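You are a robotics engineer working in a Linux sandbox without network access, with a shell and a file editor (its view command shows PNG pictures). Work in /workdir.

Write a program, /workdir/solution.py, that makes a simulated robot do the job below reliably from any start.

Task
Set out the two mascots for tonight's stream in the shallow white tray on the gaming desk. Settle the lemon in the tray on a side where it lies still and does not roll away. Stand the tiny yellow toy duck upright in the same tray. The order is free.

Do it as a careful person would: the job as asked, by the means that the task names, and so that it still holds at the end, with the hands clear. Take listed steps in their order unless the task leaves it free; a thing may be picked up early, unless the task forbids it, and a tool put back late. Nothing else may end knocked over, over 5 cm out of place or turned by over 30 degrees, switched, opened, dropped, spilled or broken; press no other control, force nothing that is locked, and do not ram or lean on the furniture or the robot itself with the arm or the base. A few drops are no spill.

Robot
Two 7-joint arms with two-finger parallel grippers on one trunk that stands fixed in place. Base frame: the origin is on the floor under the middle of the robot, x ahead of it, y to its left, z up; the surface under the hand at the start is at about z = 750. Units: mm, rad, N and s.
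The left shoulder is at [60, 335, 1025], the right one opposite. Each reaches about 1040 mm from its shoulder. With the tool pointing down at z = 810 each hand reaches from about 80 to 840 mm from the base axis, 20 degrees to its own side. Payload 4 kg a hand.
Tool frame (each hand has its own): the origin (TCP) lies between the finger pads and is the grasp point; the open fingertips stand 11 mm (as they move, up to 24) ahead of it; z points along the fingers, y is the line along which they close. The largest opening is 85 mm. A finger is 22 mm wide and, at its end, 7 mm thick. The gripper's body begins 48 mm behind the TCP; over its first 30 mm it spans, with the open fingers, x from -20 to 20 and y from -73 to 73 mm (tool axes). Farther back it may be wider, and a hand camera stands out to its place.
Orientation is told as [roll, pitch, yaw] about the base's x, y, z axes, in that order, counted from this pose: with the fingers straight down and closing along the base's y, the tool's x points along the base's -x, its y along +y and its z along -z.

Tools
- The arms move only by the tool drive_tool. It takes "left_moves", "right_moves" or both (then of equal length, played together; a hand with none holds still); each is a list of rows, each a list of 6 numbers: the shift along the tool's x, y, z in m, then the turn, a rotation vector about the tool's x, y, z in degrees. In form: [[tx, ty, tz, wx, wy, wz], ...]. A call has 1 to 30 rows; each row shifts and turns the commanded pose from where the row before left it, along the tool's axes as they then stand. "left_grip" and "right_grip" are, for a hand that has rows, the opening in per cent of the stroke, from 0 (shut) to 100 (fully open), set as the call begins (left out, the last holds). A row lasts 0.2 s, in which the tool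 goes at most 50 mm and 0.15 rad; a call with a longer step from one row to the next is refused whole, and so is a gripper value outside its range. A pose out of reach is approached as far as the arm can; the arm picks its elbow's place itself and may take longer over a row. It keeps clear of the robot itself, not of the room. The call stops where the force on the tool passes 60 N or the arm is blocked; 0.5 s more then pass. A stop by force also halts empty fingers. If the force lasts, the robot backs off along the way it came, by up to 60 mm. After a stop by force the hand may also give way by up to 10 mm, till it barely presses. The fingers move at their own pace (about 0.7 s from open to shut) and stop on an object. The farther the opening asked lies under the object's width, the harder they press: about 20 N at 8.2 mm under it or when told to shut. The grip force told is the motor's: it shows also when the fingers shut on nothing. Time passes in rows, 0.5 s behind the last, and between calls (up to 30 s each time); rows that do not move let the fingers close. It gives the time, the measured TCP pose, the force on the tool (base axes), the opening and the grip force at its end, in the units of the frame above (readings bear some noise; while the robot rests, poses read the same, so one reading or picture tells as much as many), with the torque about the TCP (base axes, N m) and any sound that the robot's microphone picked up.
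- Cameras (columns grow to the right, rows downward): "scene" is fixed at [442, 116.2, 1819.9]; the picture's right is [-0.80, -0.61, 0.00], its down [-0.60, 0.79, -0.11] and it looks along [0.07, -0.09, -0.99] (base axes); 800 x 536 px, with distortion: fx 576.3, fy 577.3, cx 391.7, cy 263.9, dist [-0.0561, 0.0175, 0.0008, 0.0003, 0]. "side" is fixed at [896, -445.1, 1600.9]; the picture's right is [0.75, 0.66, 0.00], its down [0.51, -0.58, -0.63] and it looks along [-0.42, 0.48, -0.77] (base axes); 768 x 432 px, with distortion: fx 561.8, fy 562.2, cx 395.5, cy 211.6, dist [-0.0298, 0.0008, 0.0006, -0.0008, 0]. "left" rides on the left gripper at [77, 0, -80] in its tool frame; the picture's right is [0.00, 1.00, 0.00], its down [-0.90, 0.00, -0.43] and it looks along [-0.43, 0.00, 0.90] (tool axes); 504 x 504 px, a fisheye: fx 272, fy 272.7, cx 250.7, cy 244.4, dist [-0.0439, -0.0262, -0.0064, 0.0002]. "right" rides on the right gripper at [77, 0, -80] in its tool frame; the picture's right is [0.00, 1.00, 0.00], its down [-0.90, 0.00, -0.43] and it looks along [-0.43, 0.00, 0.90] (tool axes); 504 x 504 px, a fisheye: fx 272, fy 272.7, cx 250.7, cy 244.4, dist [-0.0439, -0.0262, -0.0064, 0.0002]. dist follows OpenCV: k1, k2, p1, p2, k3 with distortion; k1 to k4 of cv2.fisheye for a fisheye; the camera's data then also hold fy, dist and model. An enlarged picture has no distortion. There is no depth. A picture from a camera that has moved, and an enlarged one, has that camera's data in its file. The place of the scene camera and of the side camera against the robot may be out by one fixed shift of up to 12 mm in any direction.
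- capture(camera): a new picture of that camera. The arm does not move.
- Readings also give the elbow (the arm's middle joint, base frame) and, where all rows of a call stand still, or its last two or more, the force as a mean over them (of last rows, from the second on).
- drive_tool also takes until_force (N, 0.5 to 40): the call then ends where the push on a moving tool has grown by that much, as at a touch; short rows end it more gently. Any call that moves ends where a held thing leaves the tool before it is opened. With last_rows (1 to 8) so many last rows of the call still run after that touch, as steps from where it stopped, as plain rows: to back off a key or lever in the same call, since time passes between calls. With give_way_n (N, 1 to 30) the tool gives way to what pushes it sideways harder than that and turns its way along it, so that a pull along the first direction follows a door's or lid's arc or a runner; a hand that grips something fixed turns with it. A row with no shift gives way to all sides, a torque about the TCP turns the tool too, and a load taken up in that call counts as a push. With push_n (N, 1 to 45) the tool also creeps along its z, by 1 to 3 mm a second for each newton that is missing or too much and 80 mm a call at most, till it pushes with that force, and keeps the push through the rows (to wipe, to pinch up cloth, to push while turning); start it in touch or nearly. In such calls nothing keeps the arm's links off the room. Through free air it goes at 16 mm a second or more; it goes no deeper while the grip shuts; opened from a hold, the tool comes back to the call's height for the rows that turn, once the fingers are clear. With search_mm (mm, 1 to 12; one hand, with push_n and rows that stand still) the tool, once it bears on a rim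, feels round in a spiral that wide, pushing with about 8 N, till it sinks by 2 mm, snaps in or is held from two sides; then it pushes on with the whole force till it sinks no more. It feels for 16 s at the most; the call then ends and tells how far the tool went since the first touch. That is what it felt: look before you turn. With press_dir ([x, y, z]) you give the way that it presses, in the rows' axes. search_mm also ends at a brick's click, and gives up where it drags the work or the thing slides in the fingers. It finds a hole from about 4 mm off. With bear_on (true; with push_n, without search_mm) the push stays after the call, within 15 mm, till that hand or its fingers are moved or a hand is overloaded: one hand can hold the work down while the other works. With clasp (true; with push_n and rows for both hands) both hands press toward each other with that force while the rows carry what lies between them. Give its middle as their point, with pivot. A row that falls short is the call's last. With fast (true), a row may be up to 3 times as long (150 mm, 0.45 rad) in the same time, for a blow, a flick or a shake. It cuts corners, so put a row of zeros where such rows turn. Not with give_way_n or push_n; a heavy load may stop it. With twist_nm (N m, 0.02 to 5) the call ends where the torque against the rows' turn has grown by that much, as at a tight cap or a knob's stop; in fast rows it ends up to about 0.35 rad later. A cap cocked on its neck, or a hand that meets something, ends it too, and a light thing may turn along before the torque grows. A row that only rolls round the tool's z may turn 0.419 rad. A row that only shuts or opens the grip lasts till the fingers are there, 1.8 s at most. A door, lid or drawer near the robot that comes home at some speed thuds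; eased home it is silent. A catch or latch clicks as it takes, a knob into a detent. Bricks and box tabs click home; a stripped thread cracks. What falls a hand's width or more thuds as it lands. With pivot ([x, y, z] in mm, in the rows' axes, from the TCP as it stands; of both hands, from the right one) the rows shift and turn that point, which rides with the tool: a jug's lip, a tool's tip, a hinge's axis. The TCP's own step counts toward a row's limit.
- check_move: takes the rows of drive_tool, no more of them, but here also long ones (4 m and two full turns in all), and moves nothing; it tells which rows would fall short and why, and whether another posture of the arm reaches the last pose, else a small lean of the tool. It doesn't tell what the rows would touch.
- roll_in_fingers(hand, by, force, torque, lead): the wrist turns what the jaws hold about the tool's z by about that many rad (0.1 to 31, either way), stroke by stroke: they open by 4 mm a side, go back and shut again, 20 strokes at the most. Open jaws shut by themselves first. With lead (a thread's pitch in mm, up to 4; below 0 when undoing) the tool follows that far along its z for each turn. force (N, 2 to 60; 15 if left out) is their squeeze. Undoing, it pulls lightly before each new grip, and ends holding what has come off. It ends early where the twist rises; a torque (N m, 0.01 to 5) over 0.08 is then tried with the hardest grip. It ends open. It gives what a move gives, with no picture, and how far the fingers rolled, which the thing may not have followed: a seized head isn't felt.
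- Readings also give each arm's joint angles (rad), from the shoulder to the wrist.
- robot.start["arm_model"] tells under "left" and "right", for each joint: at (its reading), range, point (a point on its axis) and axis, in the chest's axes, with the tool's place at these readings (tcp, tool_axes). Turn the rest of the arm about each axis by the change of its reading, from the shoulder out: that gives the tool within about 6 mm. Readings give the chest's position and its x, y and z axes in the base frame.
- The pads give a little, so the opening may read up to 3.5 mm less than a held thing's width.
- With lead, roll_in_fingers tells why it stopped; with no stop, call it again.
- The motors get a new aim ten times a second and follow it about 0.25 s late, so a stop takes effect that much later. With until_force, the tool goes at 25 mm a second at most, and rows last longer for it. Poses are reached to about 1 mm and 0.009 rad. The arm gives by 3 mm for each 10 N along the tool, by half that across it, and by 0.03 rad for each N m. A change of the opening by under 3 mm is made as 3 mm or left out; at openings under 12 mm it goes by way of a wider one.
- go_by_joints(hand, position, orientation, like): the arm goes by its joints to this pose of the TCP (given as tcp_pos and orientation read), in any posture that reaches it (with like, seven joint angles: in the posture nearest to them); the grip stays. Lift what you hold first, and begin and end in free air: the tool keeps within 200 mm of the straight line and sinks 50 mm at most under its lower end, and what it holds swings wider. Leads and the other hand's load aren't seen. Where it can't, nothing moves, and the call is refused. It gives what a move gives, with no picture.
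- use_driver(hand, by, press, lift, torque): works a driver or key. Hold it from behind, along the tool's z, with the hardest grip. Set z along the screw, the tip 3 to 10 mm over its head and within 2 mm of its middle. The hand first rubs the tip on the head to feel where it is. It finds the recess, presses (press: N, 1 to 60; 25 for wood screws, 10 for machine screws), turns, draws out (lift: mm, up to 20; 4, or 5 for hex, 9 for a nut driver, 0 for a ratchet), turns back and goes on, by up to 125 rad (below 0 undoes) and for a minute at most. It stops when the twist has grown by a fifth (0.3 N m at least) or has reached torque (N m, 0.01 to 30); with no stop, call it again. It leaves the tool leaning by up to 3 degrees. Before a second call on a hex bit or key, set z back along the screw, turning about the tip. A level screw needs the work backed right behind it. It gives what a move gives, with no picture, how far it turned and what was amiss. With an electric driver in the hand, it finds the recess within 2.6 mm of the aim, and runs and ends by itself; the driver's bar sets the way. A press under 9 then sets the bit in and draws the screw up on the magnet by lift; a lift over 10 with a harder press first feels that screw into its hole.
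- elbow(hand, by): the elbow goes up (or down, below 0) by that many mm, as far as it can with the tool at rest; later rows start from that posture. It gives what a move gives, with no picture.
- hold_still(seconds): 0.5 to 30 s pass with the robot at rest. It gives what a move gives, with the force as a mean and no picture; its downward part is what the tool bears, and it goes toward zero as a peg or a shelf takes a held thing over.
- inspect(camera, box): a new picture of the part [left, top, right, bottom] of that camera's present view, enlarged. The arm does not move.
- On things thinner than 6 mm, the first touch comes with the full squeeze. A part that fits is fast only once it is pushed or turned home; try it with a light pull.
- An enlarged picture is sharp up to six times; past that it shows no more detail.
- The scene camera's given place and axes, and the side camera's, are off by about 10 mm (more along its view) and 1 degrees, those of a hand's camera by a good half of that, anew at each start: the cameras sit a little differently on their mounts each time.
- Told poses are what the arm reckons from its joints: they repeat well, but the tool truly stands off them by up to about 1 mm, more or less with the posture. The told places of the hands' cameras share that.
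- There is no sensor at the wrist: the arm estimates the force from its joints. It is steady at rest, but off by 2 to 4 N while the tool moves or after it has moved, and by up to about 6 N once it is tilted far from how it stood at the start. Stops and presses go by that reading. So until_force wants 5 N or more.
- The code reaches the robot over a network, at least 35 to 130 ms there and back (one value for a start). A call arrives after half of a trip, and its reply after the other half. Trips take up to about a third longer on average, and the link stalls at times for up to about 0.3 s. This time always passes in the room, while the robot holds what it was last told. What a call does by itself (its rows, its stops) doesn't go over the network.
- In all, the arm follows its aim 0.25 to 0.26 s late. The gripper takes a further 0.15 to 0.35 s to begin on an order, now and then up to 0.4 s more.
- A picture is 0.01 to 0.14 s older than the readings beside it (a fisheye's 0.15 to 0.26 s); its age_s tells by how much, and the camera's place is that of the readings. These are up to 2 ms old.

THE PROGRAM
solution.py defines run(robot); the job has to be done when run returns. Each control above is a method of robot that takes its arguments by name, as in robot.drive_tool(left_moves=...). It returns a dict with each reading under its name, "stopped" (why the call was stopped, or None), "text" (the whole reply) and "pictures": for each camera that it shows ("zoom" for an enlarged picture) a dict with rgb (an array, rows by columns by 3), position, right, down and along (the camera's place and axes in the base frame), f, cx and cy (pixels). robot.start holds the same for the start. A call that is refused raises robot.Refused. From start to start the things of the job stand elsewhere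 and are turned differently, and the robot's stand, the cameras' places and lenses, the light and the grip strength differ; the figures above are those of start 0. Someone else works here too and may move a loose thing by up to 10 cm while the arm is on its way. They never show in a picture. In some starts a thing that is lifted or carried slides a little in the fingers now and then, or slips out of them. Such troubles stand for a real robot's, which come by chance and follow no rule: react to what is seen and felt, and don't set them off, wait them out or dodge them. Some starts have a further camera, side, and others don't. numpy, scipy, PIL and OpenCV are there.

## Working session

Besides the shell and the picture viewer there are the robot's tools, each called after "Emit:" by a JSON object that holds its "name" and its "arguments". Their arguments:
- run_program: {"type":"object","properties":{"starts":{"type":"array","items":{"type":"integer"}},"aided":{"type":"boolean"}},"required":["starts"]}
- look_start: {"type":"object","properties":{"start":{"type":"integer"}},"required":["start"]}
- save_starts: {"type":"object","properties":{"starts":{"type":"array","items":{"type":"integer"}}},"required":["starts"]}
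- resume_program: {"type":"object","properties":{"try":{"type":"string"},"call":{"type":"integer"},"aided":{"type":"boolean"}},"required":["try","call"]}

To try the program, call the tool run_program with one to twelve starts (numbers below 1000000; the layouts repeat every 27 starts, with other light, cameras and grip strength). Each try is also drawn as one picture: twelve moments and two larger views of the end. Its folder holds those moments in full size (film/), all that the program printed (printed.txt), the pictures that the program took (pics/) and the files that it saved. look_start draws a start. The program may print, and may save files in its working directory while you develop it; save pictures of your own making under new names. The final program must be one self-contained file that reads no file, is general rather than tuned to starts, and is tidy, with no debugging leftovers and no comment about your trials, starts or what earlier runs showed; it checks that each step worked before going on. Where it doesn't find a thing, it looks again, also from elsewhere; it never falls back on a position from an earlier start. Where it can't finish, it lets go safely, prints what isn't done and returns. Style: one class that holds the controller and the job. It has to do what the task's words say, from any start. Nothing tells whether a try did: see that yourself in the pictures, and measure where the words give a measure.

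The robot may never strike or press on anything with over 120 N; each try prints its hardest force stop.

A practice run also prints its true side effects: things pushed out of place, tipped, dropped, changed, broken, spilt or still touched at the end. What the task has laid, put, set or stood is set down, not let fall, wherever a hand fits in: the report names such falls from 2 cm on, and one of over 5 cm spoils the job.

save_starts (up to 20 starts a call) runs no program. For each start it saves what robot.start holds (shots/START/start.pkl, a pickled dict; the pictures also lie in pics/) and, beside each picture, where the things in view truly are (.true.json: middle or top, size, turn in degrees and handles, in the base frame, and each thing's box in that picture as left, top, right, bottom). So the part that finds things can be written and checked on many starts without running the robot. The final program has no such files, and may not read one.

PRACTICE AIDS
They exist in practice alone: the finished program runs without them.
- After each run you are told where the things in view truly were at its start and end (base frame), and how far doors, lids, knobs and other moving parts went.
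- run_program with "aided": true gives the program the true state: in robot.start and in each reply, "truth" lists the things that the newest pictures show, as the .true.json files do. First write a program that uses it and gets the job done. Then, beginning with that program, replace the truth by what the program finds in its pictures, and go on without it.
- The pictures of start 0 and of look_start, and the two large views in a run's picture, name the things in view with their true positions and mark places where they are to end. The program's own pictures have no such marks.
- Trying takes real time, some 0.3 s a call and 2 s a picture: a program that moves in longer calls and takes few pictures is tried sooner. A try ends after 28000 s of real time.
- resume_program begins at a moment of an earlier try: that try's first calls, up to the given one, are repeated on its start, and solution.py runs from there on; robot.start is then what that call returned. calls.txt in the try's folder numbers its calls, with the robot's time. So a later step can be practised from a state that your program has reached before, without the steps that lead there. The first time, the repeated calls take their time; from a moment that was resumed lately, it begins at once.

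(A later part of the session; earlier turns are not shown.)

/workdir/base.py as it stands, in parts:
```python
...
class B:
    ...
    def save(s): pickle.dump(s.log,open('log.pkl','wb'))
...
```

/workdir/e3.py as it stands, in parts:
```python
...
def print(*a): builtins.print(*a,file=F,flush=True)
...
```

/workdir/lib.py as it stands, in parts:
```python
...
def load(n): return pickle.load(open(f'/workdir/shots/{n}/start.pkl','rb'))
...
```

Emit:
{"name": "run_program", "arguments": {"starts": [10,13,17,22,11,12,14,15], "aided": true}}

```text
start 10: the program ran to its end; ended at 119 s after 104 calls; force stops 0; side effects: none; picture: runs/017_start10/film.png
truly, at the start (base frame, mm): lemon middle [307.0, -302.0, 778.0], turned 7.0 degrees; badge blanks tray top [340.0, -110.0, 753.0], turned -90.0 degrees; toy duck middle [703.0, 362.0, 862.0], turned -90.0 degrees; stream pad desk key middle [400.0, 148.0, 772.0], slid to -0.0 (shut 0.0, open 3.0); stream pad booth key middle [398.0, 121.0, 772.0], slid to -0.0 (shut 0.0, open 3.0); monitor mono key middle [535.0, 194.0, 790.0], slid to -0.0 (shut 0.0, open 3.0); stream pad intro key middle [402.0, 174.0, 772.0], slid to -0.0 (shut 0.0, open 3.0); stream pad break key middle [396.0, 95.0, 772.0], slid to -0.0 (shut 0.0, open 3.0); stream pad cam one key middle [374.0, 149.0, 772.0], slid to -0.0 (shut 0.0, open 3.0); stream pad cam two key middle [372.0, 123.0, 772.0], slid to -0.0 (shut 0.0, open 3.0); stream pad live key middle [404.0, 200.0, 772.0], slid to -0.0 (shut 0.0, open 3.0); stream pad clip key middle [376.0, 176.0, 772.0], slid to -0.0 (shut 0.0, open 3.0); stream pad chat key middle [370.0, 97.0, 772.0], slid to -0.0 (shut 0.0, open 3.0); stream pad end key middle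 [394.0, 68.0, 772.0], slid to -0.0 (shut 0.0, open 3.0); stream pad mute key middle [378.0, 202.0, 772.0], slid to -0.0 (shut 0.0, open 3.0); stream pad ads key middle [368.0, 70.0, 772.0], slid to -0.0 (shut 0.0, open 3.0)
truly, at the end (base frame, mm): lemon middle [364.0, -111.0, 781.0], turned 2.0 degrees; badge blanks tray top [340.0, -110.0, 753.0], turned -90.0 degrees; toy duck middle [291.0, -110.0, 766.0], turned -156.0 degrees; midi keyboard d four key middle [507.0, -478.0, 777.0], turned to -0.0 degrees (shut 0.0, open 4.0); midi keyboard c four key middle [512.0, -457.0, 777.0], turned to -0.0 degrees (shut 0.0, open 4.0); midi keyboard b three key middle [512.0, -440.0, 777.0], turned to -0.0 degrees (shut 0.0, open 4.0); midi keyboard a three key middle [507.0, -419.0, 777.0], turned to -0.0 degrees (shut 0.0, open 4.0); midi keyboard c sharp four key middle [533.0, -468.0, 783.0], turned to -0.0 degrees (shut 0.0, open 4.0); midi keyboard a sharp three key middle [533.0, -429.0, 783.0], turned to -0.0 degrees (shut 0.0, open 4.0); midi keyboard g three key middle [507.0, -399.0, 777.0], turned to -0.0 degrees (shut 0.0, open 4.0); midi keyboard e four key middle [512.0, -499.0, 777.0], turned to -0.0 degrees (shut 0.0, open 4.0); midi keyboard d sharp four key middle [533.0, -488.0, 783.0], turned to -0.0 degrees (shut 0.0, open 4.0); midi keyboard g sharp three key middle [533.0, -409.0, 783.0], turned to -0.0 degrees (shut 0.0, open 4.0); stream pad booth key middle [398.0, 121.0, 772.0], slid to -0.0 (shut 0.0, open 3.0); midi keyboard f four key middle [512.0, -516.0, 777.0], turned to -0.0 degrees (shut 0.0, open 4.0); stream pad break key middle [396.0, 95.0, 772.0], slid to -0.0 (shut 0.0, open 3.0)
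truly, parts that move: stream pad desk key slides from 0 (shut) to 3 (open) mm: -0 at the start, -0 to -0 on the way, -0 at the end; stream pad booth key slides from 0 (shut) to 3 (open) mm: -0 at the start, -0 to -0 on the way, -0 at the end; monitor mono key slides from 0 (shut) to 3 (open) mm: -0 at the start, -0 to -0 on the way, -0 at the end; stream pad intro key slides from 0 (shut) to 3 (open) mm: -0 at the start, -0 to -0 on the way, -0 at the end; stream pad break key slides from 0 (shut) to 3 (open) mm: -0 at the start, -0 to -0 on the way, -0 at the end; stream pad cam one key slides from 0 (shut) to 3 (open) mm: -0 at the start, -0 to -0 on the way, -0 at the end; stream pad cam two key slides from 0 (shut) to 3 (open) mm: -0 at the start, -0 to -0 on the way, -0 at the end; stream pad live key slides from 0 (shut) to 3 (open) mm: -0 at the start, -0 to -0 on the way, -0 at the end
The duck stands in the tray.
The lemon lies still in the tray.

start 13: the program ran to its end; ended at 140 s after 110 calls; force stops 0; side effects: none; picture: runs/017_start13/film.png
truly, at the start (base frame, mm): lemon middle [287.0, -309.0, 778.0], turned -109.0 degrees; badge blanks tray top [340.0, -160.0, 753.0], turned -90.0 degrees; toy duck middle [709.0, 246.0, 862.0], turned -26.0 degrees; headphone level knob middle [594.0, 151.0, 808.0], turned to 40.0 degrees (shut 0.0, open 270.0); monitor mono key middle [535.0, 144.0, 790.0], slid to -0.0 (shut 0.0, open 3.0); monitor volume knob middle [554.0, 212.0, 803.0], turned to 90.0 degrees (shut 0.0, open 270.0); midi keyboard c three key middle [512.0, -370.0, 777.0], turned to -0.0 degrees (shut 0.0, open 4.0); midi keyboard c sharp three key middle [533.0, -381.0, 783.0], turned to -0.0 degrees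 (shut 0.0, open 4.0); midi keyboard d three key middle [507.0, -391.0, 777.0], turned to -0.0 degrees (shut 0.0, open 4.0); midi keyboard d sharp three key middle [533.0, -400.0, 783.0], turned to -0.0 degrees (shut 0.0, open 4.0); laptop save key middle [602.0, -232.0, 774.0], slid to -0.0 (shut 0.0, open 3.0); laptop undo key middle [602.0, -32.0, 774.0], slid to -0.0 (shut 0.0, open 3.0); midi keyboard e three key middle [512.0, -411.0, 777.0], turned to -0.0 degrees (shut 0.0, open 4.0); laptop record key middle [602.0, -192.0, 774.0], slid to -0.0 (shut 0.0, open 3.0); midi keyboard tone knob middle [617.0, -382.0, 797.0], turned to 0.0 degrees (shut 0.0, open 270.0); interface gain knob middle [680.0, 230.0, 829.0], turned to 0.0 degrees (shut 0.0, open 270.0)
truly, at the end (base frame, mm): lemon middle [366.0, -160.0, 781.0], turned -180.0 degrees; badge blanks tray top [340.0, -160.0, 753.0], turned -90.0 degrees; toy duck middle [288.0, -161.0, 766.0], turned -94.0 degrees; midi keyboard g three key middle [507.0, -449.0, 777.0], turned to -0.0 degrees (shut 0.0, open 4.0); midi keyboard a three key middle [507.0, -469.0, 777.0], turned to -0.0 degrees (shut 0.0, open 4.0); monitor mono key middle [535.0, 144.0, 790.0], slid to -0.0 (shut 0.0, open 3.0); midi keyboard f three key middle [512.0, -428.0, 777.0], turned to -0.0 degrees (shut 0.0, open 4.0); midi keyboard g sharp three key middle [533.0, -459.0, 783.0], turned to -0.0 degrees (shut 0.0, open 4.0); midi keyboard f sharp three key middle [533.0, -440.0, 783.0], turned to -0.0 degrees (shut 0.0, open 4.0); midi keyboard e three key middle [512.0, -411.0, 777.0], turned to -0.0 degrees (shut 0.0, open 4.0); midi keyboard b three key middle [512.0, -490.0, 777.0], turned to -0.0 degrees (shut 0.0,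 open 4.0); midi keyboard a sharp three key middle [533.0, -479.0, 783.0], turned to -0.0 degrees (shut 0.0, open 4.0); midi keyboard d three key middle [507.0, -391.0, 777.0], turned to -0.0 degrees (shut 0.0, open 4.0); midi keyboard c four key middle [512.0, -507.0, 777.0], turned to -0.0 degrees (shut 0.0, open 4.0); midi keyboard d sharp three key middle [533.0, -400.0, 783.0], turned to -0.0 degrees (shut 0.0, open 4.0); stream pad intro key middle [402.0, 124.0, 772.0], slid to -0.0 (shut 0.0, open 3.0)
truly, parts that move: headphone level knob turns from 0 (shut) to 270 (open) degrees: 40 at the start, 40 to 40 on the way, 40 at the end; monitor mono key slides from 0 (shut) to 3 (open) mm: -0 at the start, -0 to -0 on the way, -0 at the end; monitor volume knob turns from 0 (shut) to 270 (open) degrees: 90 at the start, 90 to 90 on the way, 90 at the end; midi keyboard c three key turns from 0 (shut) to 4 (open) degrees: -0 at the start, -0 to -0 on the way, -0 at the end; midi keyboard c sharp three key turns from 0 (shut) to 4 (open) degrees: -0 at the start, -0 to -0 on the way, -0 at the end; midi keyboard d three key turns from 0 (shut) to 4 (open) degrees: -0 at the start, -0 to -0 on the way, -0 at the end; midi keyboard d sharp three key turns from 0 (shut) to 4 (open) degrees: -0 at the start, -0 to -0 on the way, -0 at the end; laptop save key slides from 0 (shut) to 3 (open) mm: -0 at the start, -0 to -0 on the way, -0 at the end
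The duck stands in the tray.
The lemon lies still in the tray.

start 17: the program ran to its end; ended at 143 s after 105 calls; force stops 0; side effects: none; picture: runs/017_start17/film.png
truly, at the start (base frame, mm): lemon middle [315.0, -258.0, 778.0], turned 101.0 degrees; badge blanks tray top [390.0, -110.0, 753.0], turned -90.0 degrees; toy duck middle [804.0, 272.0, 862.0], turned 109.0 degrees; monitor mono key middle [585.0, 194.0, 790.0], slid to -0.0 (shut 0.0, open 3.0); headphone level knob middle [644.0, 201.0, 808.0], turned to 40.0 degrees (shut 0.0, open 270.0); stream pad desk key middle [450.0, 148.0, 772.0], slid to -0.0 (shut 0.0, open 3.0); monitor volume knob middle [604.0, 262.0, 803.0], turned to 90.0 degrees (shut 0.0, open 270.0); stream pad booth key middle [448.0, 121.0, 772.0], slid to -0.0 (shut 0.0, open 3.0); stream pad intro key middle [452.0, 174.0, 772.0], slid to -0.0 (shut 0.0, open 3.0); stream pad break key middle [446.0, 95.0, 772.0], slid to -0.0 (shut 0.0, open 3.0); stream pad live key middle [454.0, 200.0, 772.0], slid to -0.0 (shut 0.0, open 3.0); stream pad cam one key middle [424.0, 149.0, 772.0], slid to -0.0 (shut 0.0, open 3.0); stream pad cam two key middle [422.0, 123.0, 772.0], slid to -0.0 (shut 0.0, open 3.0); stream pad clip key middle [426.0, 176.0, 772.0], slid to -0.0 (shut 0.0, open 3.0); stream pad end key middle [444.0, 68.0, 772.0], slid to -0.0 (shut 0.0, open 3.0); stream pad chat key middle [420.0, 97.0, 772.0], slid to -0.0 (shut 0.0, open 3.0)
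truly, at the end (base frame, mm): lemon middle [412.0, -111.0, 781.0], turned -177.0 degrees; badge blanks tray top [390.0, -110.0, 753.0], turned -90.0 degrees; toy duck middle [337.0, -109.0, 766.0], turned 42.0 degrees; stream pad booth key middle [448.0, 121.0, 772.0], slid to -0.0 (shut 0.0, open 3.0); stream pad break key middle [446.0, 95.0, 772.0], slid to -0.0 (shut 0.0, open 3.0); stream pad cam two key middle [422.0, 123.0, 772.0], slid to -0.0 (shut 0.0, open 3.0); stream pad chat key middle [420.0, 97.0, 772.0], slid to -0.0 (shut 0.0, open 3.0); stream pad desk key middle [450.0, 148.0, 772.0], slid to -0.0 (shut 0.0, open 3.0); stream pad end key middle [444.0, 68.0, 772.0], slid to -0.0 (shut 0.0, open 3.0); stream pad cam one key middle [424.0, 149.0, 772.0], slid to -0.0 (shut 0.0, open 3.0); wireless mouse middle [427.0, -535.0, 773.0], turned -115.0 degrees; stream pad ads key middle [418.0, 70.0, 772.0], slid to -0.0 (shut 0.0, open 3.0); stream pad intro key middle [452.0, 174.0, 772.0], slid to -0.0 (shut 0.0, open 3.0); stream pad clip key middle [426.0, 176.0, 772.0], slid to -0.0 (shut 0.0, open 3.0); stream pad live key middle [454.0, 200.0, 772.0], slid to -0.0 (shut 0.0, open 3.0); stream key pad middle [408.0, 138.0, 758.0], turned -94.0 degrees
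truly, parts that move: monitor mono key slides from 0 (shut) to 3 (open) mm: -0 at the start, -0 to -0 on the way, -0 at the end; headphone level knob turns from 0 (shut) to 270 (open) degrees: 40 at the start, 40 to 40 on the way, 40 at the end; stream pad desk key slides from 0 (shut) to 3 (open) mm: -0 at the start, -0 to -0 on the way, -0 at the end; monitor volume knob turns from 0 (shut) to 270 (open) degrees: 90 at the start, 90 to 90 on the way, 90 at the end; stream pad booth key slides from 0 (shut) to 3 (open) mm: -0 at the start, -0 to -0 on the way, -0 at the end; stream pad intro key slides from 0 (shut) to 3 (open) mm: -0 at the start, -0 to -0 on the way, -0 at the end; stream pad break key slides from 0 (shut) to 3 (open) mm: -0 at the start, -0 to -0 on the way, -0 at the end; stream pad live key slides from 0 (shut) to 3 (open) mm: -0 at the start, -0 to -0 on the way, -0 at the end
The duck stands in the tray.
The lemon lies still in the tray.

start 22: the program ran to its end; ended at 148 s after 116 calls; force stops 0; side effects: none; picture: runs/017_start22/film.png
truly, at the start (base frame, mm): lemon middle [425.0, -439.0, 778.0], turned -90.0 degrees; badge blanks tray top [340.0, -160.0, 753.0], turned -90.0 degrees; toy duck middle [732.0, 222.0, 862.0], turned 94.0 degrees; midi keyboard d sharp three key middle [533.0, -400.0, 783.0], turned to -0.0 degrees (shut 0.0, open 4.0); midi keyboard f sharp three key middle [533.0, -439.0, 783.0], turned to -0.0 degrees (shut 0.0, open 4.0); midi keyboard c sharp three key middle [533.0, -381.0, 783.0], turned to -0.0 degrees (shut 0.0, open 4.0); midi keyboard e three key middle [512.0, -411.0, 777.0], turned to -0.0 degrees (shut 0.0, open 4.0); midi keyboard d three key middle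 [507.0, -390.0, 777.0], turned to -0.0 degrees (shut 0.0, open 4.0); midi keyboard f three key middle [512.0, -428.0, 777.0], turned to -0.0 degrees (shut 0.0, open 4.0); midi keyboard g three key middle [507.0, -449.0, 777.0], turned to -0.0 degrees (shut 0.0, open 4.0); midi keyboard g sharp three key middle [533.0, -459.0, 783.0], turned to -0.0 degrees (shut 0.0, open 4.0); midi keyboard c three key middle [512.0, -369.0, 777.0], turned to -0.0 degrees (shut 0.0, open 4.0); midi keyboard a three key middle [507.0, -469.0, 777.0], turned to -0.0 degrees (shut 0.0, open 4.0); midi keyboard a sharp three key middle [533.0, -479.0, 783.0], turned to -0.0 degrees (shut 0.0, open 4.0); midi keyboard b three key middle [512.0, -490.0, 777.0], turned to -0.0 degrees (shut 0.0, open 4.0); midi keyboard space knob middle [617.0, -416.0, 797.0], turned to 60.0 degrees (shut 0.0, open 270.0)
truly, at the end (base frame, mm): lemon middle [368.0, -159.0, 781.0], turned 2.0 degrees; badge blanks tray top [340.0, -160.0, 753.0], turned -90.0 degrees; toy duck middle [291.0, -162.0, 766.0], turned 37.0 degrees; midi keyboard g three key middle [507.0, -449.0, 778.0], turned to -0.0 degrees (shut 0.0, open 4.0); midi keyboard a three key middle [507.0, -469.0, 778.0], turned to -0.0 degrees (shut 0.0, open 4.0); midi keyboard f three key middle [512.0, -428.0, 778.0], turned to -0.0 degrees (shut 0.0, open 4.0); monitor mono key middle [535.0, 144.0, 790.0], slid to -0.0 (shut 0.0, open 3.0); midi keyboard g sharp three key middle [533.0, -459.0, 783.0], turned to -0.0 degrees (shut 0.0, open 4.0); midi keyboard f sharp three key middle [533.0, -439.0, 783.0], turned to -0.0 degrees (shut 0.0, open 4.0); midi keyboard b three key middle [512.0, -490.0, 778.0], turned to -0.0 degrees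 (shut 0.0, open 4.0); midi keyboard e three key middle [512.0, -411.0, 778.0], turned to -0.0 degrees (shut 0.0, open 4.0); midi keyboard a sharp three key middle [533.0, -479.0, 783.0], turned to -0.0 degrees (shut 0.0, open 4.0); midi keyboard d three key middle [507.0, -390.0, 778.0], turned to -0.0 degrees (shut 0.0, open 4.0); midi keyboard c four key middle [512.0, -507.0, 778.0], turned to -0.0 degrees (shut 0.0, open 4.0); midi keyboard d sharp three key middle [533.0, -400.0, 783.0], turned to -0.0 degrees (shut 0.0, open 4.0); stream pad intro key middle [402.0, 124.0, 772.0], slid to -0.0 (shut 0.0, open 3.0)
truly, parts that move: midi keyboard d sharp three key turns from 0 (shut) to 4 (open) degrees: -0 at the start, -0 to -0 on the way, -0 at the end; midi keyboard f sharp three key turns from 0 (shut) to 4 (open) degrees: -0 at the start, -0 to -0 on the way, -0 at the end; midi keyboard c sharp three key turns from 0 (shut) to 4 (open) degrees: -0 at the start, -0 to -0 on the way, -0 at the end; midi keyboard e three key turns from 0 (shut) to 4 (open) degrees: -0 at the start, -0 to -0 on the way, -0 at the end; midi keyboard d three key turns from 0 (shut) to 4 (open) degrees: -0 at the start, -0 to -0 on the way, -0 at the end; midi keyboard f three key turns from 0 (shut) to 4 (open) degrees: -0 at the start, -0 to 4.5 on the way, -0 at the end; midi keyboard g three key turns from 0 (shut) to 4 (open) degrees: -0 at the start, -0 to 4.5 on the way, -0 at the end; midi keyboard g sharp three key turns from 0 (shut) to 4 (open) degrees: -0 at the start, -0 to -0 on the way, -0 at the end
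The duck stands in the tray.
The lemon lies still in the tray.

start 11: the program ran to its end; ended at 121 s after 107 calls; force stops 0; side effects: none; picture: runs/017_start11/film.png
truly, at the start (base frame, mm): lemon middle [330.0, -289.0, 778.0], turned -28.0 degrees; badge blanks tray top [390.0, -110.0, 753.0], turned -90.0 degrees; toy duck middle [778.0, 326.0, 862.0], turned 127.0 degrees; monitor mono key middle [585.0, 194.0, 790.0], slid to -0.0 (shut 0.0, open 3.0); headphone level knob middle [644.0, 201.0, 808.0], turned to 40.0 degrees (shut 0.0, open 270.0); monitor volume knob middle [604.0, 262.0, 803.0], turned to 90.0 degrees (shut 0.0, open 270.0); stream pad desk key middle [450.0, 148.0, 772.0], slid to -0.0 (shut 0.0, open 3.0); stream pad intro key middle [452.0, 174.0, 772.0], slid to -0.0 (shut 0.0, open 3.0); stream pad booth key middle [448.0, 121.0, 772.0], slid to -0.0 (shut 0.0, open 3.0); stream pad live key middle [454.0, 200.0, 772.0], slid to -0.0 (shut 0.0, open 3.0); stream pad break key middle [446.0, 95.0, 772.0], slid to -0.0 (shut 0.0, open 3.0); stream pad cam one key middle [424.0, 149.0, 772.0], slid to -0.0 (shut 0.0, open 3.0); stream pad clip key middle [426.0, 176.0, 772.0], slid to -0.0 (shut 0.0, open 3.0); stream pad cam two key middle [422.0, 123.0, 772.0], slid to -0.0 (shut 0.0, open 3.0); stream pad mute key middle [428.0, 202.0, 772.0], slid to -0.0 (shut 0.0, open 3.0); stream pad end key middle [444.0, 68.0, 772.0], slid to -0.0 (shut 0.0, open 3.0)
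truly, at the end (base frame, mm): lemon middle [420.0, -113.0, 781.0], turned 6.0 degrees; badge blanks tray top [390.0, -110.0, 753.0], turned -90.0 degrees; toy duck middle [343.0, -110.0, 766.0], turned 58.0 degrees; stream pad booth key middle [448.0, 121.0, 772.0], slid to -0.0 (shut 0.0, open 3.0); stream pad break key middle [446.0, 95.0, 772.0], slid to -0.0 (shut 0.0, open 3.0); stream pad cam two key middle [422.0, 123.0, 772.0], slid to -0.0 (shut 0.0, open 3.0); stream pad chat key middle [420.0, 97.0, 772.0], slid to -0.0 (shut 0.0, open 3.0); stream pad desk key middle [450.0, 148.0, 772.0], slid to -0.0 (shut 0.0, open 3.0); stream pad end key middle [444.0, 68.0, 772.0], slid to -0.0 (shut 0.0, open 3.0); stream pad cam one key middle [424.0, 149.0, 772.0], slid to -0.0 (shut 0.0, open 3.0); stream pad ads key middle [418.0, 70.0, 772.0], slid to -0.0 (shut 0.0, open 3.0); wireless mouse middle [427.0, -535.0, 773.0], turned -115.0 degrees; stream pad intro key middle [452.0, 174.0, 772.0], slid to -0.0 (shut 0.0, open 3.0); stream pad clip key middle [426.0, 176.0, 772.0], slid to -0.0 (shut 0.0, open 3.0); stream pad live key middle [454.0, 200.0, 772.0], slid to -0.0 (shut 0.0, open 3.0); stream key pad middle [408.0, 138.0, 758.0], turned -94.0 degrees
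truly, parts that move: monitor mono key slides from 0 (shut) to 3 (open) mm: -0 at the start, -0 to -0 on the way, -0 at the end; headphone level knob turns from 0 (shut) to 270 (open) degrees: 40 at the start, 40 to 40 on the way, 40 at the end; monitor volume knob turns from 0 (shut) to 270 (open) degrees: 90 at the start, 90 to 90 on the way, 90 at the end; stream pad desk key slides from 0 (shut) to 3 (open) mm: -0 at the start, -0 to -0 on the way, -0 at the end; stream pad intro key slides from 0 (shut) to 3 (open) mm: -0 at the start, -0 to -0 on the way, -0 at the end; stream pad booth key slides from 0 (shut) to 3 (open) mm: -0 at the start, -0 to -0 on the way, -0 at the end; stream pad live key slides from 0 (shut) to 3 (open) mm: -0 at the start, -0 to -0 on the way, -0 at the end; stream pad break key slides from 0 (shut) to 3 (open) mm: -0 at the start, -0 to -0 on the way, -0 at the end
The duck stands in the tray.
The lemon lies still in the tray.

start 12: the program ran to its end; ended at 118 s after 102 calls; force stops 0; side effects: none; picture: runs/017_start12/film.png
truly, at the start (base frame, mm): lemon middle [440.0, -341.0, 778.0], turned 26.0 degrees; badge blanks tray top [390.0, -160.0, 753.0], turned -90.0 degrees; toy duck middle [770.0, 267.0, 862.0], turned 179.0 degrees; desk microphone middle [478.0, 355.0, 947.0], turned -28.0 degrees; monitor volume knob middle [604.0, 212.0, 803.0], turned to 90.0 degrees (shut 0.0, open 270.0); monitor mono key middle [585.0, 144.0, 790.0], slid to -0.0 (shut 0.0, open 3.0); headphone level knob middle [644.0, 151.0, 808.0], turned to 40.0 degrees (shut 0.0, open 270.0); stream pad live key middle [454.0, 150.0, 772.0], slid to -0.0 (shut 0.0, open 3.0); smoked glass jar middle [408.0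, 230.0, 800.0], turned -90.0 degrees; monitor mute key middle [567.0, 272.0, 790.0], slid to -0.0 (shut 0.0, open 3.0); stream pad intro key middle [452.0, 124.0, 772.0], slid to -0.0 (shut 0.0, open 3.0); stream pad mute key middle [428.0, 152.0, 772.0], slid to -0.0 (shut 0.0, open 3.0); input trim knob middle [626.0, 282.0, 808.0], turned to 130.0 degrees (shut 0.0, open 270.0); stream pad desk key middle [450.0, 98.0, 772.0], slid to -0.0 (shut 0.0, open 3.0); stream pad clip key middle [426.0, 126.0, 772.0], slid to -0.0 (shut 0.0, open 3.0); stream pad cam one key middle [424.0, 99.0, 772.0], slid to -0.0 (shut 0.0, open 3.0)
truly, at the end (base frame, mm): lemon middle [416.0, -162.0, 781.0], turned 7.0 degrees; badge blanks tray top [390.0, -160.0, 753.0], turned -90.0 degrees; toy duck middle [338.0, -155.0, 766.0], turned 105.0 degrees; stream pad desk key middle [450.0, 98.0, 772.0], slid to -0.0 (shut 0.0, open 3.0); stream pad intro key middle [452.0, 124.0, 772.0], slid to -0.0 (shut 0.0, open 3.0); stream pad cam one key middle [424.0, 99.0, 772.0], slid to -0.0 (shut 0.0, open 3.0); stream pad clip key middle [426.0, 126.0, 772.0], slid to -0.0 (shut 0.0, open 3.0); stream pad booth key middle [448.0, 71.0, 772.0], slid to -0.0 (shut 0.0, open 3.0); stream pad live key middle [454.0, 150.0, 772.0], slid to -0.0 (shut 0.0, open 3.0); stream pad cam two key middle [422.0, 73.0, 772.0], slid to -0.0 (shut 0.0, open 3.0); stream pad mute key middle [428.0, 152.0, 772.0], slid to -0.0 (shut 0.0, open 3.0); stream pad break key middle [446.0, 45.0, 772.0], slid to -0.0 (shut 0.0, open 3.0); smoked glass jar middle [408.0, 230.0, 800.0], turned -90.0 degrees; stream pad chat key middle [420.0, 47.0, 772.0], slid to -0.0 (shut 0.0, open 3.0); stream pad end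 key middle [444.0, 18.0, 772.0], slid to -0.0 (shut 0.0, open 3.0); desk microphone middle [478.0, 355.0, 947.0], turned -28.0 degrees
truly, parts that move: monitor volume knob turns from 0 (shut) to 270 (open) degrees: 90 at the start, 90 to 90 on the way, 90 at the end; monitor mono key slides from 0 (shut) to 3 (open) mm: -0 at the start, -0 to -0 on the way, -0 at the end; headphone level knob turns from 0 (shut) to 270 (open) degrees: 40 at the start, 40 to 40 on the way, 40 at the end; stream pad live key slides from 0 (shut) to 3 (open) mm: -0 at the start, -0 to -0 on the way, -0 at the end; monitor mute key slides from 0 (shut) to 3 (open) mm: -0 at the start, -0 to -0 on the way, -0 at the end; stream pad intro key slides from 0 (shut) to 3 (open) mm: -0 at the start, -0 to -0 on the way, -0 at the end; stream pad mute key slides from 0 (shut) to 3 (open) mm: -0 at the start, -0 to -0 on the way, -0 at the end; input trim knob turns from 0 (shut) to 270 (open) degrees: 130 at the start, 130 to 130 on the way, 130 at the end
The duck stands in the tray.
The lemon lies still in the tray.

start 14: the program ran to its end; ended at 144 s after 118 calls; force stops 0; side effects: none; picture: runs/017_start14/film.png
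truly, at the start (base frame, mm): lemon middle [409.0, -341.0, 778.0], turned 86.0 degrees; badge blanks tray top [340.0, -160.0, 753.0], turned -90.0 degrees; toy duck middle [724.0, 270.0, 862.0], turned -6.0 degrees; desk microphone middle [428.0, 355.0, 947.0], turned -28.0 degrees; monitor mono key middle [535.0, 144.0, 790.0], slid to -0.0 (shut 0.0, open 3.0); smoked glass jar middle [358.0, 230.0, 800.0], turned -90.0 degrees; monitor volume knob middle [554.0, 212.0, 803.0], turned to 90.0 degrees (shut 0.0, open 270.0); stream pad live key middle [404.0, 150.0, 772.0], slid to -0.0 (shut 0.0, open 3.0); stream pad intro key middle [402.0, 124.0, 772.0], slid to -0.0 (shut 0.0, open 3.0); stream pad mute key middle [378.0, 152.0, 772.0], slid to -0.0 (shut 0.0, open 3.0); stream pad desk key middle [400.0, 98.0, 772.0], slid to -0.0 (shut 0.0, open 3.0); stream pad clip key middle [376.0, 126.0, 772.0], slid to -0.0 (shut 0.0, open 3.0); headphone level knob middle [594.0, 151.0, 808.0], turned to 40.0 degrees (shut 0.0, open 270.0); stream pad cam one key middle [374.0, 99.0, 772.0], slid to -0.0 (shut 0.0, open 3.0); stream pad booth key middle [398.0, 71.0, 772.0], slid to -0.0 (shut 0.0, open 3.0); stream pad cam two key middle [372.0, 73.0, 772.0], slid to -0.0 (shut 0.0, open 3.0)
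truly, at the end (base frame, mm): lemon middle [368.0, -159.0, 781.0], turned 6.0 degrees; badge blanks tray top [340.0, -160.0, 753.0], turned -90.0 degrees; toy duck middle [289.0, -163.0, 766.0], turned -94.0 degrees; midi keyboard g three key middle [507.0, -449.0, 777.0], turned to -0.0 degrees (shut 0.0, open 4.0); midi keyboard a three key middle [507.0, -469.0, 777.0], turned to -0.0 degrees (shut 0.0, open 4.0); monitor mono key middle [535.0, 144.0, 790.0], slid to -0.0 (shut 0.0, open 3.0); midi keyboard f three key middle [512.0, -428.0, 777.0], turned to -0.0 degrees (shut 0.0, open 4.0); midi keyboard g sharp three key middle [533.0, -459.0, 783.0], turned to -0.0 degrees (shut 0.0, open 4.0); midi keyboard f sharp three key middle [533.0, -440.0, 783.0], turned to -0.0 degrees (shut 0.0, open 4.0); midi keyboard b three key middle [512.0, -490.0, 777.0], turned to -0.0 degrees (shut 0.0, open 4.0); midi keyboard e three key middle [512.0, -411.0, 777.0], turned to -0.0 degrees (shut 0.0, open 4.0); midi keyboard a sharp three key middle [533.0, -479.0, 783.0], turned to -0.0 degrees (shut 0.0, open 4.0); midi keyboard d three key middle [507.0, -391.0, 777.0], turned to -0.0 degrees (shut 0.0, open 4.0); midi keyboard c four key middle [512.0, -507.0, 777.0], turned to -0.0 degrees (shut 0.0, open 4.0); stream pad intro key middle [402.0, 124.0, 772.0], slid to -0.0 (shut 0.0, open 3.0); stream pad desk key middle [400.0, 98.0, 772.0], slid to -0.0 (shut 0.0, open 3.0)
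truly, parts that move: monitor mono key slides from 0 (shut) to 3 (open) mm: -0 at the start, -0 to -0 on the way, -0 at the end; monitor volume knob turns from 0 (shut) to 270 (open) degrees: 90 at the start, 90 to 90 on the way, 90 at the end; stream pad live key slides from 0 (shut) to 3 (open) mm: -0 at the start, -0 to -0 on the way, -0 at the end; stream pad intro key slides from 0 (shut) to 3 (open) mm: -0 at the start, -0 to -0 on the way, -0 at the end; stream pad mute key slides from 0 (shut) to 3 (open) mm: -0 at the start, -0 to -0 on the way, -0 at the end; stream pad desk key slides from 0 (shut) to 3 (open) mm: -0 at the start, -0 to -0 on the way, -0 at the end; stream pad clip key slides from 0 (shut) to 3 (open) mm: -0 at the start, -0 to -0 on the way, -0 at the end; headphone level knob turns from 0 (shut) to 270 (open) degrees: 40 at the start, 40 to 40 on the way, 40 at the end
The duck stands in the tray.
The lemon lies still in the tray.

start 15: the program ran to its end; ended at 139 s after 106 calls; force stops 0; side effects: none; picture: runs/017_start15/film.png
truly, at the start (base frame, mm): lemon middle [440.0, -338.0, 778.0], turned 152.0 degrees; badge blanks tray top [390.0, -160.0, 753.0], turned -90.0 degrees; toy duck middle [775.0, 258.0, 862.0], turned -75.0 degrees; monitor mono key middle [585.0, 144.0, 790.0], slid to -0.0 (shut 0.0, open 3.0); headphone level knob middle [644.0, 151.0, 808.0], turned to 40.0 degrees (shut 0.0, open 270.0); monitor volume knob middle [604.0, 212.0, 803.0], turned to 90.0 degrees (shut 0.0, open 270.0); stream pad desk key middle [450.0, 98.0, 772.0], slid to -0.0 (shut 0.0, open 3.0); stream pad intro key middle [452.0, 124.0, 772.0], slid to -0.0 (shut 0.0, open 3.0); stream pad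 booth key middle [448.0, 71.0, 772.0], slid to -0.0 (shut 0.0, open 3.0); stream pad live key middle [454.0, 150.0, 772.0], slid to -0.0 (shut 0.0, open 3.0); stream pad break key middle [446.0, 45.0, 772.0], slid to -0.0 (shut 0.0, open 3.0); stream pad cam one key middle [424.0, 99.0, 772.0], slid to -0.0 (shut 0.0, open 3.0); stream pad clip key middle [426.0, 126.0, 772.0], slid to -0.0 (shut 0.0, open 3.0); stream pad cam two key middle [422.0, 73.0, 772.0], slid to -0.0 (shut 0.0, open 3.0); stream pad mute key middle [428.0, 152.0, 772.0], slid to -0.0 (shut 0.0, open 3.0); stream pad end key middle [444.0, 18.0, 772.0], slid to -0.0 (shut 0.0, open 3.0)
truly, at the end (base frame, mm): lemon middle [412.0, -161.0, 781.0], turned -178.0 degrees; badge blanks tray top [390.0, -160.0, 753.0], turned -90.0 degrees; toy duck middle [342.0, -159.0, 766.0], turned -139.0 degrees; stream pad desk key middle [450.0, 98.0, 772.0], slid to -0.0 (shut 0.0, open 3.0); stream pad intro key middle [452.0, 124.0, 772.0], slid to -0.0 (shut 0.0, open 3.0); stream pad cam one key middle [424.0, 99.0, 772.0], slid to -0.0 (shut 0.0, open 3.0); stream pad clip key middle [426.0, 126.0, 772.0], slid to -0.0 (shut 0.0, open 3.0); stream pad booth key middle [448.0, 71.0, 772.0], slid to -0.0 (shut 0.0, open 3.0); stream pad live key middle [454.0, 150.0, 772.0], slid to -0.0 (shut 0.0, open 3.0); stream pad cam two key middle [422.0, 73.0, 772.0], slid to -0.0 (shut 0.0, open 3.0); stream pad mute key middle [428.0, 152.0, 772.0], slid to -0.0 (shut 0.0, open 3.0); stream pad break key middle [446.0, 45.0, 772.0], slid to -0.0 (shut 0.0, open 3.0); smoked glass jar middle [408.0, 230.0, 800.0], turned -90.0 degrees; stream pad chat key middle [420.0, 47.0, 772.0], slid to -0.0 (shut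 0.0, open 3.0); desk microphone middle [478.0, 355.0, 947.0], turned -28.0 degrees; stream pad end key middle [444.0, 18.0, 772.0], slid to -0.0 (shut 0.0, open 3.0)
truly, parts that move: monitor mono key slides from 0 (shut) to 3 (open) mm: -0 at the start, -0 to -0 on the way, -0 at the end; headphone level knob turns from 0 (shut) to 270 (open) degrees: 40 at the start, 40 to 40 on the way, 40 at the end; monitor volume knob turns from 0 (shut) to 270 (open) degrees: 90 at the start, 90 to 90 on the way, 90 at the end; stream pad desk key slides from 0 (shut) to 3 (open) mm: -0 at the start, -0 to -0 on the way, -0 at the end; stream pad intro key slides from 0 (shut) to 3 (open) mm: -0 at the start, -0 to -0 on the way, -0 at the end; stream pad booth key slides from 0 (shut) to 3 (open) mm: -0 at the start, -0 to -0 on the way, -0 at the end; stream pad live key slides from 0 (shut) to 3 (open) mm: -0 at the start, -0 to -0 on the way, -0 at the end; stream pad break key slides from 0 (shut) to 3 (open) mm: -0 at the start, -0 to -0 on the way, -0 at the end
The duck stands in the tray.
The lemon lies still in the tray.
```

```bash
cd /workdir; awk '/^carry_lemon/{f=1} f' runs/017_start22/log.txt | sed -E 's/q \[[^]]*\]//' | cut -c1-170 | head -50; ls runs/017_start22/pics | tail -44 | grep png | tr '\n' ' '; python - <<'E'
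import json,glob
for s in range(27):
    T=json.load(open(glob.glob(f'shots/{s}/pics/*scene*.true.json')[0]))
    T=T if isinstance(T,list) else T.get('things',T)
    d={t['name']:t for t in T}
    l=d.get('lemon'); tr=d.get('badge blanks tray')
    if l and tr: print(s,[round(a-b) for a,b in zip(l['centre'][:2],tr['centre'][:2])] if 'centre' in tr else (l,tr),l.get('yaw',l.get('turn')))
    else: print(s,list(d)[:5])
E
```

```text
carry_lemon
  locate right
    see 82 right lemon [ 419.4 -437.6  778. ] yaw -90 tilt 8 crown 90 ERR [-5.6  1.4  0. ] true tilt 0
    . 83 go r t108 [ 474.5 -437.8  915.9]  F [-0.4 -1.2  1. ] w 39.5 0.1 
    see 85 right lemon [ 423.6 -438.7  778. ] yaw -91 tilt 1 crown 89 ERR [-1.4  0.3  0. ] true tilt 0
  locate => True
  . 86 go r t113 [ 423.8 -438.5  895. ]  F [-1.  -1.6  2.1] w 39.5 0.1 
  . 87 dr r t114 [ 423.8 -438.5  895. ]  F [-1.  -1.7  2.1] w 70.9 0.1 
  see 89 right lemon [ 425.9 -437.8  778.4] yaw -92 tilt 4 crown 88 ERR [0.9 1.2 0.4] true tilt 0
  . 90 dr r t117 [ 425.7 -437.9  840.2]  F [ 0.2 -1.4  1.6] w 70.9 0.1 
  see 92 right lemon [ 425.6 -437.7  778. ] yaw -92 tilt 6 crown 88 ERR [0.6 1.3 0. ] true tilt 0
  . 93 dr r t120 [ 425.8 -437.6  785.9]  F [-1.5 -1.2  3.3] w 71.2 0.3 
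  see 95 right lemon [ 425.2 -437.8  778. ] yaw -92 tilt 11 crown 88 ERR [0.2 1.2 0. ] true tilt 0
  . 96 dr r t121 [ 425.8 -437.6  785.8]  F [-1.6 -1.1  3.5] w 71.2 0.9 
  . 97 dr r t122 [ 426.  -437.4  784.6]  F [-1.1 -1.  -0.4] w 61.9 0.1 
  . 98 dr r t123 [ 425.7 -437.4  784.5]  F [-0.9 -0.6 -0.3] w 57.2 1.0 
  . 99 dr r t125 [ 425.5 -437.3  785.1]  F [-1.   0.4  2.7] w 55.7 8.7 
  . 100 dr r t126 [ 425.6 -437.7  823.1]  F [-0.7 -1.3 -0.2] w 55.3 8.4 
  . 101 dr r t130 [ 366.1 -159.4  822.3]  F [ 1.3 -1.1 -1.3] w 55.3 8.1 
  feel_down right
    . 102 dr r t132 [ 365.9 -159.9  794.5]  F [ 0.4 -1.3 -0.4] w 55.3 7.1 
    . 103 dr r t135 [ 366.1 -160.2  788.5]  F [-1.8 -0.3  2.3] w 55.3 7.8 stopped in row 9 (right hand): the force on the tool changed by as much as 
  feel_down => True
  . 104 dr r t136 [ 366.1 -160.2  788.6]  F [-1.3 -0.2  1.8] w 69.5 0.0 
  . 105 dr r t138 [ 365.7 -160.1  833.5]  F [-0.5 -0.6  0.3] w 69.5 0.1 
carry_lemon => True
find_tray right
  . 106 dr r t139 [ 365.9 -160.   878.5]  F [-2.3 -2.   1.9] w 69.5 0.1 
  . 107 go r t141 [ 394.5 -159.   918. ]  F [-0.3 -1.   1.7] w 69.5 0.0 
find_tray => (array([ 338.8, -158.9,  753. ]), np.float64(-0.9))
lemon_lies_still
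  see 110 right lemon [ 369.3 -158.9  778. ] yaw 0 tilt 3 crown -180 ERR [ 1.3  0.1 -3. ] true tilt 0
  see 113 right lemon [ 369.3 -158.9  778. ] yaw 0 tilt 3 crown -180 ERR [ 1.3  0.1 -3. ] true tilt 0
lemon_lies_still => True
standing_duck right
  see 115 right duck [ 289.  -158.4  758. ] yaw -54 tilt 1 crown 40 ERR [-0.7  1.9 -3. ] true tilt 0
standing_duck => -49.817442704114356
put_down_here right
put_down_here => None
. 116 go r t148 [ 429.7 -450.6 1020.3]  F [-1.4 -0.8  2.7] w 69.5 0.1 
put_down_here left
put_down_here => None
082_left.png 084_zoom.png 092_right.png 093_zoom.png 097_right.png 098_right.png 099_zoom.png 101_right.png 102_zoom.png 106_right.png 107_zoom.png 109_right.png 110_zoom.png 113_right.png 114_zoom.png 129_right.png 130_right.png 131_zoom.png 133_right.png 134_zoom.png 135_right.png 136_zoom.png 0 ({'name': 'lemon', 'centre': [468.0, -309.0, 778.0], 'size': [85.0, 58.0, 56.0], 'yaw': -76.0, 'tilt': 0, 'foot_top_z': [750.0, 806.0], 'box': [499, 111, 534, 155]}, {'name': 'badge blanks tray', 'top': [390.0, -110.0, 753.0], 'size': [100.0, 150.0], 'yaw': -90.0}) -76.0
1 ({'name': 'lemon', 'centre': [447.0, -328.0, 778.0], 'size': [85.0, 58.0, 56.0], 'yaw': 65.0, 'tilt': 0, 'foot_top_z': [750.0, 806.0], 'box': [533, 277, 573, 308]}, {'name': 'badge blanks tray', 'top': [390.0, -110.0, 753.0], 'size': [100.0, 150.0], 'yaw': -90.0}) 65.0
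2 ({'name': 'lemon', 'centre': [405.0, -450.0, 778.0], 'size': [85.0, 58.0, 56.0], 'yaw': 145.0, 'tilt': 0, 'foot_top_z': [750.0, 806.0], 'box': [550, 150, 580, 183]}, {'name': 'badge blanks tray', 'top': [340.0, -160.0, 753.0], 'size': [100.0, 150.0], 'yaw': -90.0}) 145.0
3 ({'name': 'lemon', 'centre': [312.0, -234.0, 778.0], 'size': [85.0, 58.0, 56.0], 'yaw': -66.0, 'tilt': 0, 'foot_top_z': [750.0, 806.0], 'box': [477, 172, 508, 217]}, {'name': 'badge blanks tray', 'top': [340.0, -110.0, 753.0], 'size': [100.0, 150.0], 'yaw': -90.0}) -66.0
4 [-39, -198] 164.0
5 ({'name': 'lemon', 'centre': [374.0, -269.0, 778.0], 'size': [85.0, 58.0, 56.0], 'yaw': 76.0, 'tilt': 0, 'foot_top_z': [750.0, 806.0], 'box': [160, 274, 206, 308]}, {'name': 'badge blanks tray', 'top': [340.0, -110.0, 753.0], 'size': [100.0, 150.0], 'yaw': -90.0}) 76.0
6 ({'name': 'lemon', 'centre': [333.0, -362.0, 778.0], 'size': [85.0, 58.0, 56.0], 'yaw': 51.0, 'tilt': 0, 'foot_top_z': [750.0, 806.0], 'box': [461, 145, 496, 177]}, {'name': 'badge blanks tray', 'top': [340.0, -160.0, 753.0], 'size': [100.0, 150.0], 'yaw': -90.0}) 51.0
7 ({'name': 'lemon', 'centre': [279.0, -280.0, 778.0], 'size': [85.0, 58.0, 56.0], 'yaw': 25.0, 'tilt': 0, 'foot_top_z': [750.0, 806.0], 'box': [349, 424, 388, 459]}, {'name': 'badge blanks tray', 'top': [340.0, -110.0, 753.0], 'size': [100.0, 150.0], 'yaw': -90.0}) 25.0
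8 ({'name': 'lemon', 'centre': [285.0, -349.0, 778.0], 'size': [85.0, 58.0, 56.0], 'yaw': -177.0, 'tilt': 0, 'foot_top_z': [750.0, 806.0], 'box': [282, 172, 305, 201]}, {'name': 'badge blanks tray', 'top': [290.0, -160.0, 753.0], 'size': [100.0, 150.0], 'yaw': -90.0}) -177.0
9 ({'name': 'lemon', 'centre': [361.0, -388.0, 778.0], 'size': [85.0, 58.0, 56.0], 'yaw': 121.0, 'tilt': 0, 'foot_top_z': [750.0, 806.0], 'box': [150, 280, 194, 322]}, {'name': 'badge blanks tray', 'top': [340.0, -210.0, 753.0], 'size': [100.0, 150.0], 'yaw': -90.0}) 121.0
10 ({'name': 'lemon', 'centre': [307.0, -302.0, 778.0], 'size': [85.0, 58.0, 56.0], 'yaw': 7.0, 'tilt': 0, 'foot_top_z': [750.0, 806.0], 'box': [514, 263, 547, 296]}, {'name': 'badge blanks tray', 'top': [340.0, -110.0, 753.0], 'size': [100.0, 150.0], 'yaw': -90.0}) 7.0
11 ({'name': 'lemon', 'centre': [330.0, -289.0, 778.0], 'size': [85.0, 58.0, 56.0], 'yaw': -28.0, 'tilt': 0, 'foot_top_z': [750.0, 806.0], 'box': [511, 202, 542, 238]}, {'name': 'badge blanks tray', 'top': [390.0, -110.0, 753.0], 'size': [100.0, 150.0], 'yaw': -90.0}) -28.0
12 ({'name': 'lemon', 'centre': [440.0, -341.0, 778.0], 'size': [85.0, 58.0, 56.0], 'yaw': 26.0, 'tilt': 0, 'foot_top_z': [750.0, 806.0], 'box': [241, 212, 267, 244]}, {'name': 'badge blanks tray', 'top': [390.0, -160.0, 753.0], 'size': [100.0, 150.0], 'yaw': -90.0}) 26.0
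13 ({'name': 'lemon', 'centre': [287.0, -309.0, 778.0], 'size': [85.0, 58.0, 56.0], 'yaw': -109.0, 'tilt': 0, 'foot_top_z': [750.0, 806.0], 'box': [377, 133, 399, 166]}, {'name': 'badge blanks tray', 'top': [340.0, -160.0, 753.0], 'size': [100.0, 150.0], 'yaw': -90.0}) -109.0
14 ({'name': 'lemon', 'centre': [409.0, -341.0, 778.0], 'size': [85.0, 58.0, 56.0], 'yaw': 86.0, 'tilt': 0, 'foot_top_z': [750.0, 806.0], 'box': [293, 177, 318, 202]}, {'name': 'badge blanks tray', 'top': [340.0, -160.0, 753.0], 'size': [100.0, 150.0], 'yaw': -90.0}) 86.0
15 ({'name': 'lemon', 'centre': [440.0, -338.0, 778.0], 'size': [85.0, 58.0, 56.0], 'yaw': 152.0, 'tilt': 0, 'foot_top_z': [750.0, 806.0], 'box': [268, 183, 297, 208]}, {'name': 'badge blanks tray', 'top': [390.0, -160.0, 753.0], 'size': [100.0, 150.0], 'yaw': -90.0}) 152.0
16 ({'name': 'lemon', 'centre': [376.0, -359.0, 778.0], 'size': [85.0, 58.0, 56.0], 'yaw': 172.0, 'tilt': 0, 'foot_top_z': [750.0, 806.0], 'box': [559, 262, 599, 308]}, {'name': 'badge blanks tray', 'top': [390.0, -210.0, 753.0], 'size': [100.0, 150.0], 'yaw': -90.0}) 172.0
17 ({'name': 'lemon', 'centre': [315.0, -258.0, 778.0], 'size': [85.0, 58.0, 56.0], 'yaw': 101.0, 'tilt': 0, 'foot_top_z': [750.0, 806.0], 'box': [177, 256, 221, 295]}, {'name': 'badge blanks tray', 'top': [390.0, -110.0, 753.0], 'size': [100.0, 150.0], 'yaw': -90.0}) 101.0
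18 ({'name': 'lemon', 'centre': [399.0, -431.0, 778.0], 'size': [85.0, 58.0, 56.0], 'yaw': 162.0, 'tilt': 0, 'foot_top_z': [750.0, 806.0], 'box': [487, 146, 527, 182]}, {'name': 'badge blanks tray', 'top': [340.0, -210.0, 753.0], 'size': [100.0, 150.0], 'yaw': -90.0}) 162.0
19 ({'name': 'lemon', 'centre': [291.0, -378.0, 778.0], 'size': [85.0, 58.0, 56.0], 'yaw': 6.0, 'tilt': 0, 'foot_top_z': [750.0, 806.0], 'box': [364, 424, 401, 452]}, {'name': 'badge blanks tray', 'top': [340.0, -160.0, 753.0], 'size': [100.0, 150.0], 'yaw': -90.0}) 6.0
20 ({'name': 'lemon', 'centre': [316.0, -380.0, 778.0], 'size': [85.0, 58.0, 56.0], 'yaw': -179.0, 'tilt': 0, 'foot_top_z': [750.0, 806.0], 'box': [475, 417, 505, 454]}, {'name': 'badge blanks tray', 'top': [340.0, -160.0, 753.0], 'size': [100.0, 150.0], 'yaw': -90.0}) -179.0
21 ({'name': 'lemon', 'centre': [364.0, -311.0, 778.0], 'size': [85.0, 58.0, 56.0], 'yaw': -3.0, 'tilt': 0, 'foot_top_z': [750.0, 806.0], 'box': [291, 172, 317, 198]}, {'name': 'badge blanks tray', 'top': [340.0, -160.0, 753.0], 'size': [100.0, 150.0], 'yaw': -90.0}) -3.0
22 ({'name': 'lemon', 'centre': [425.0, -439.0, 778.0], 'size': [85.0, 58.0, 56.0], 'yaw': -90.0, 'tilt': 0, 'foot_top_z': [750.0, 806.0], 'box': [283, 147, 308, 174]}, {'name': 'badge blanks tray', 'top': [340.0, -160.0, 753.0], 'size': [100.0, 150.0], 'yaw': -90.0}) -90.0
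23 ({'name': 'lemon', 'centre': [276.0, -259.0, 778.0], 'size': [85.0, 58.0, 56.0], 'yaw': -11.0, 'tilt': 0, 'foot_top_z': [750.0, 806.0], 'box': [240, 371, 273, 407]}, {'name': 'badge blanks tray', 'top': [340.0, -110.0, 753.0], 'size': [100.0, 150.0], 'yaw': -90.0}) -11.0
24 ({'name': 'lemon', 'centre': [441.0, -499.0, 778.0], 'size': [85.0, 58.0, 56.0], 'yaw': -93.0, 'tilt': 0, 'foot_top_z': [750.0, 806.0], 'box': [161, 391, 208, 431]}, {'name': 'badge blanks tray', 'top': [390.0, -210.0, 753.0], 'size': [100.0, 150.0], 'yaw': -90.0}) -93.0
25 ({'name': 'lemon', 'centre': [356.0, -294.0, 778.0], 'size': [85.0, 58.0, 56.0], 'yaw': -72.0, 'tilt': 0, 'foot_top_z': [750.0, 806.0], 'box': [494, 269, 534, 298]}, {'name': 'badge blanks tray', 'top': [340.0, -110.0, 753.0], 'size': [100.0, 150.0], 'yaw': -90.0}) -72.0
26 ({'name': 'lemon', 'centre': [327.0, -371.0, 778.0], 'size': [85.0, 58.0, 56.0], 'yaw': 112.0, 'tilt': 0, 'foot_top_z': [750.0, 806.0], 'box': [241, 204, 278, 232]}, {'name': 'badge blanks tray', 'top': [390.0, -210.0, 753.0], 'size': [100.0, 150.0], 'yaw': -90.0}) 112.0
```

```bash
cd /workdir; python - <<'E'
from PIL import Image
d='runs/017_start22/pics/'
fs=[d+x for x in ['101_right.png','106_right.png','109_right.png','113_right.png']]
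ims=[Image.open(f).convert('RGB').resize((756,756)) for f in fs]
W=Image.new('RGB',(1512,1512))
for i,im in enumerate(ims): W.paste(im,((i%2)*756,(i//2)*756))
W.save('v/a.png')
import json,glob
seen={}
for s in range(27):
  for f in glob.glob(f'shots/{s}/pics/*.true.json'):
    T=json.load(open(f)); T=T if isinstance(T,list) else T.get('things',T)
    d={t['name']:t for t in T}
    tr=d.get('badge blanks tray')
    if not tr: continue
    c=tr.get('top') or tr['centre']
    for n,t in d.items():
        if n.startswith('midi') or 'mouse' in n or 'head' in n or 'light' in n:
            p=t.get('centre') or t.get('top')
            if p and n not in seen: seen[n]=([round(p[0]-c[0]),round(p[1]-c[1]),p[2]],t.get('size'),t.get('yaw'),t.get('foot_top_z'))
for n,v in sorted(seen.items(),key=lambda kv:-kv[1][0][1]): print(n,v)
E
```

```text
headphone level knob ([254, 311, 808.0], None, None, None)
midi keyboard c three key ([172, -210, 777.0], None, None, None)
midi keyboard c sharp three key ([193, -221, 783.0], None, None, None)
midi keyboard tone knob ([277, -222, 797.0], None, None, None)
midi keyboard d three key ([167, -231, 777.0], None, None, None)
midi keyboard d sharp three key ([193, -240, 783.0], None, None, None)
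midi keyboard e three key ([172, -251, 777.0], None, None, None)
midi keyboard space knob ([277, -256, 797.0], None, None, None)
midi keyboard f three key ([172, -268, 777.0], None, None, None)
midi keyboard f sharp three key ([193, -279, 783.0], None, None, None)
midi keyboard g three key ([167, -289, 777.0], None, None, None)
midi keyboard drive knob ([277, -290, 797.0], None, None, None)
midi keyboard g sharp three key ([193, -299, 783.0], None, None, None)
midi keyboard a three key ([167, -309, 777.0], None, None, None)
midi keyboard a sharp three key ([193, -319, 783.0], None, None, None)
midi keyboard b three key ([172, -330, 777.0], None, None, None)
```

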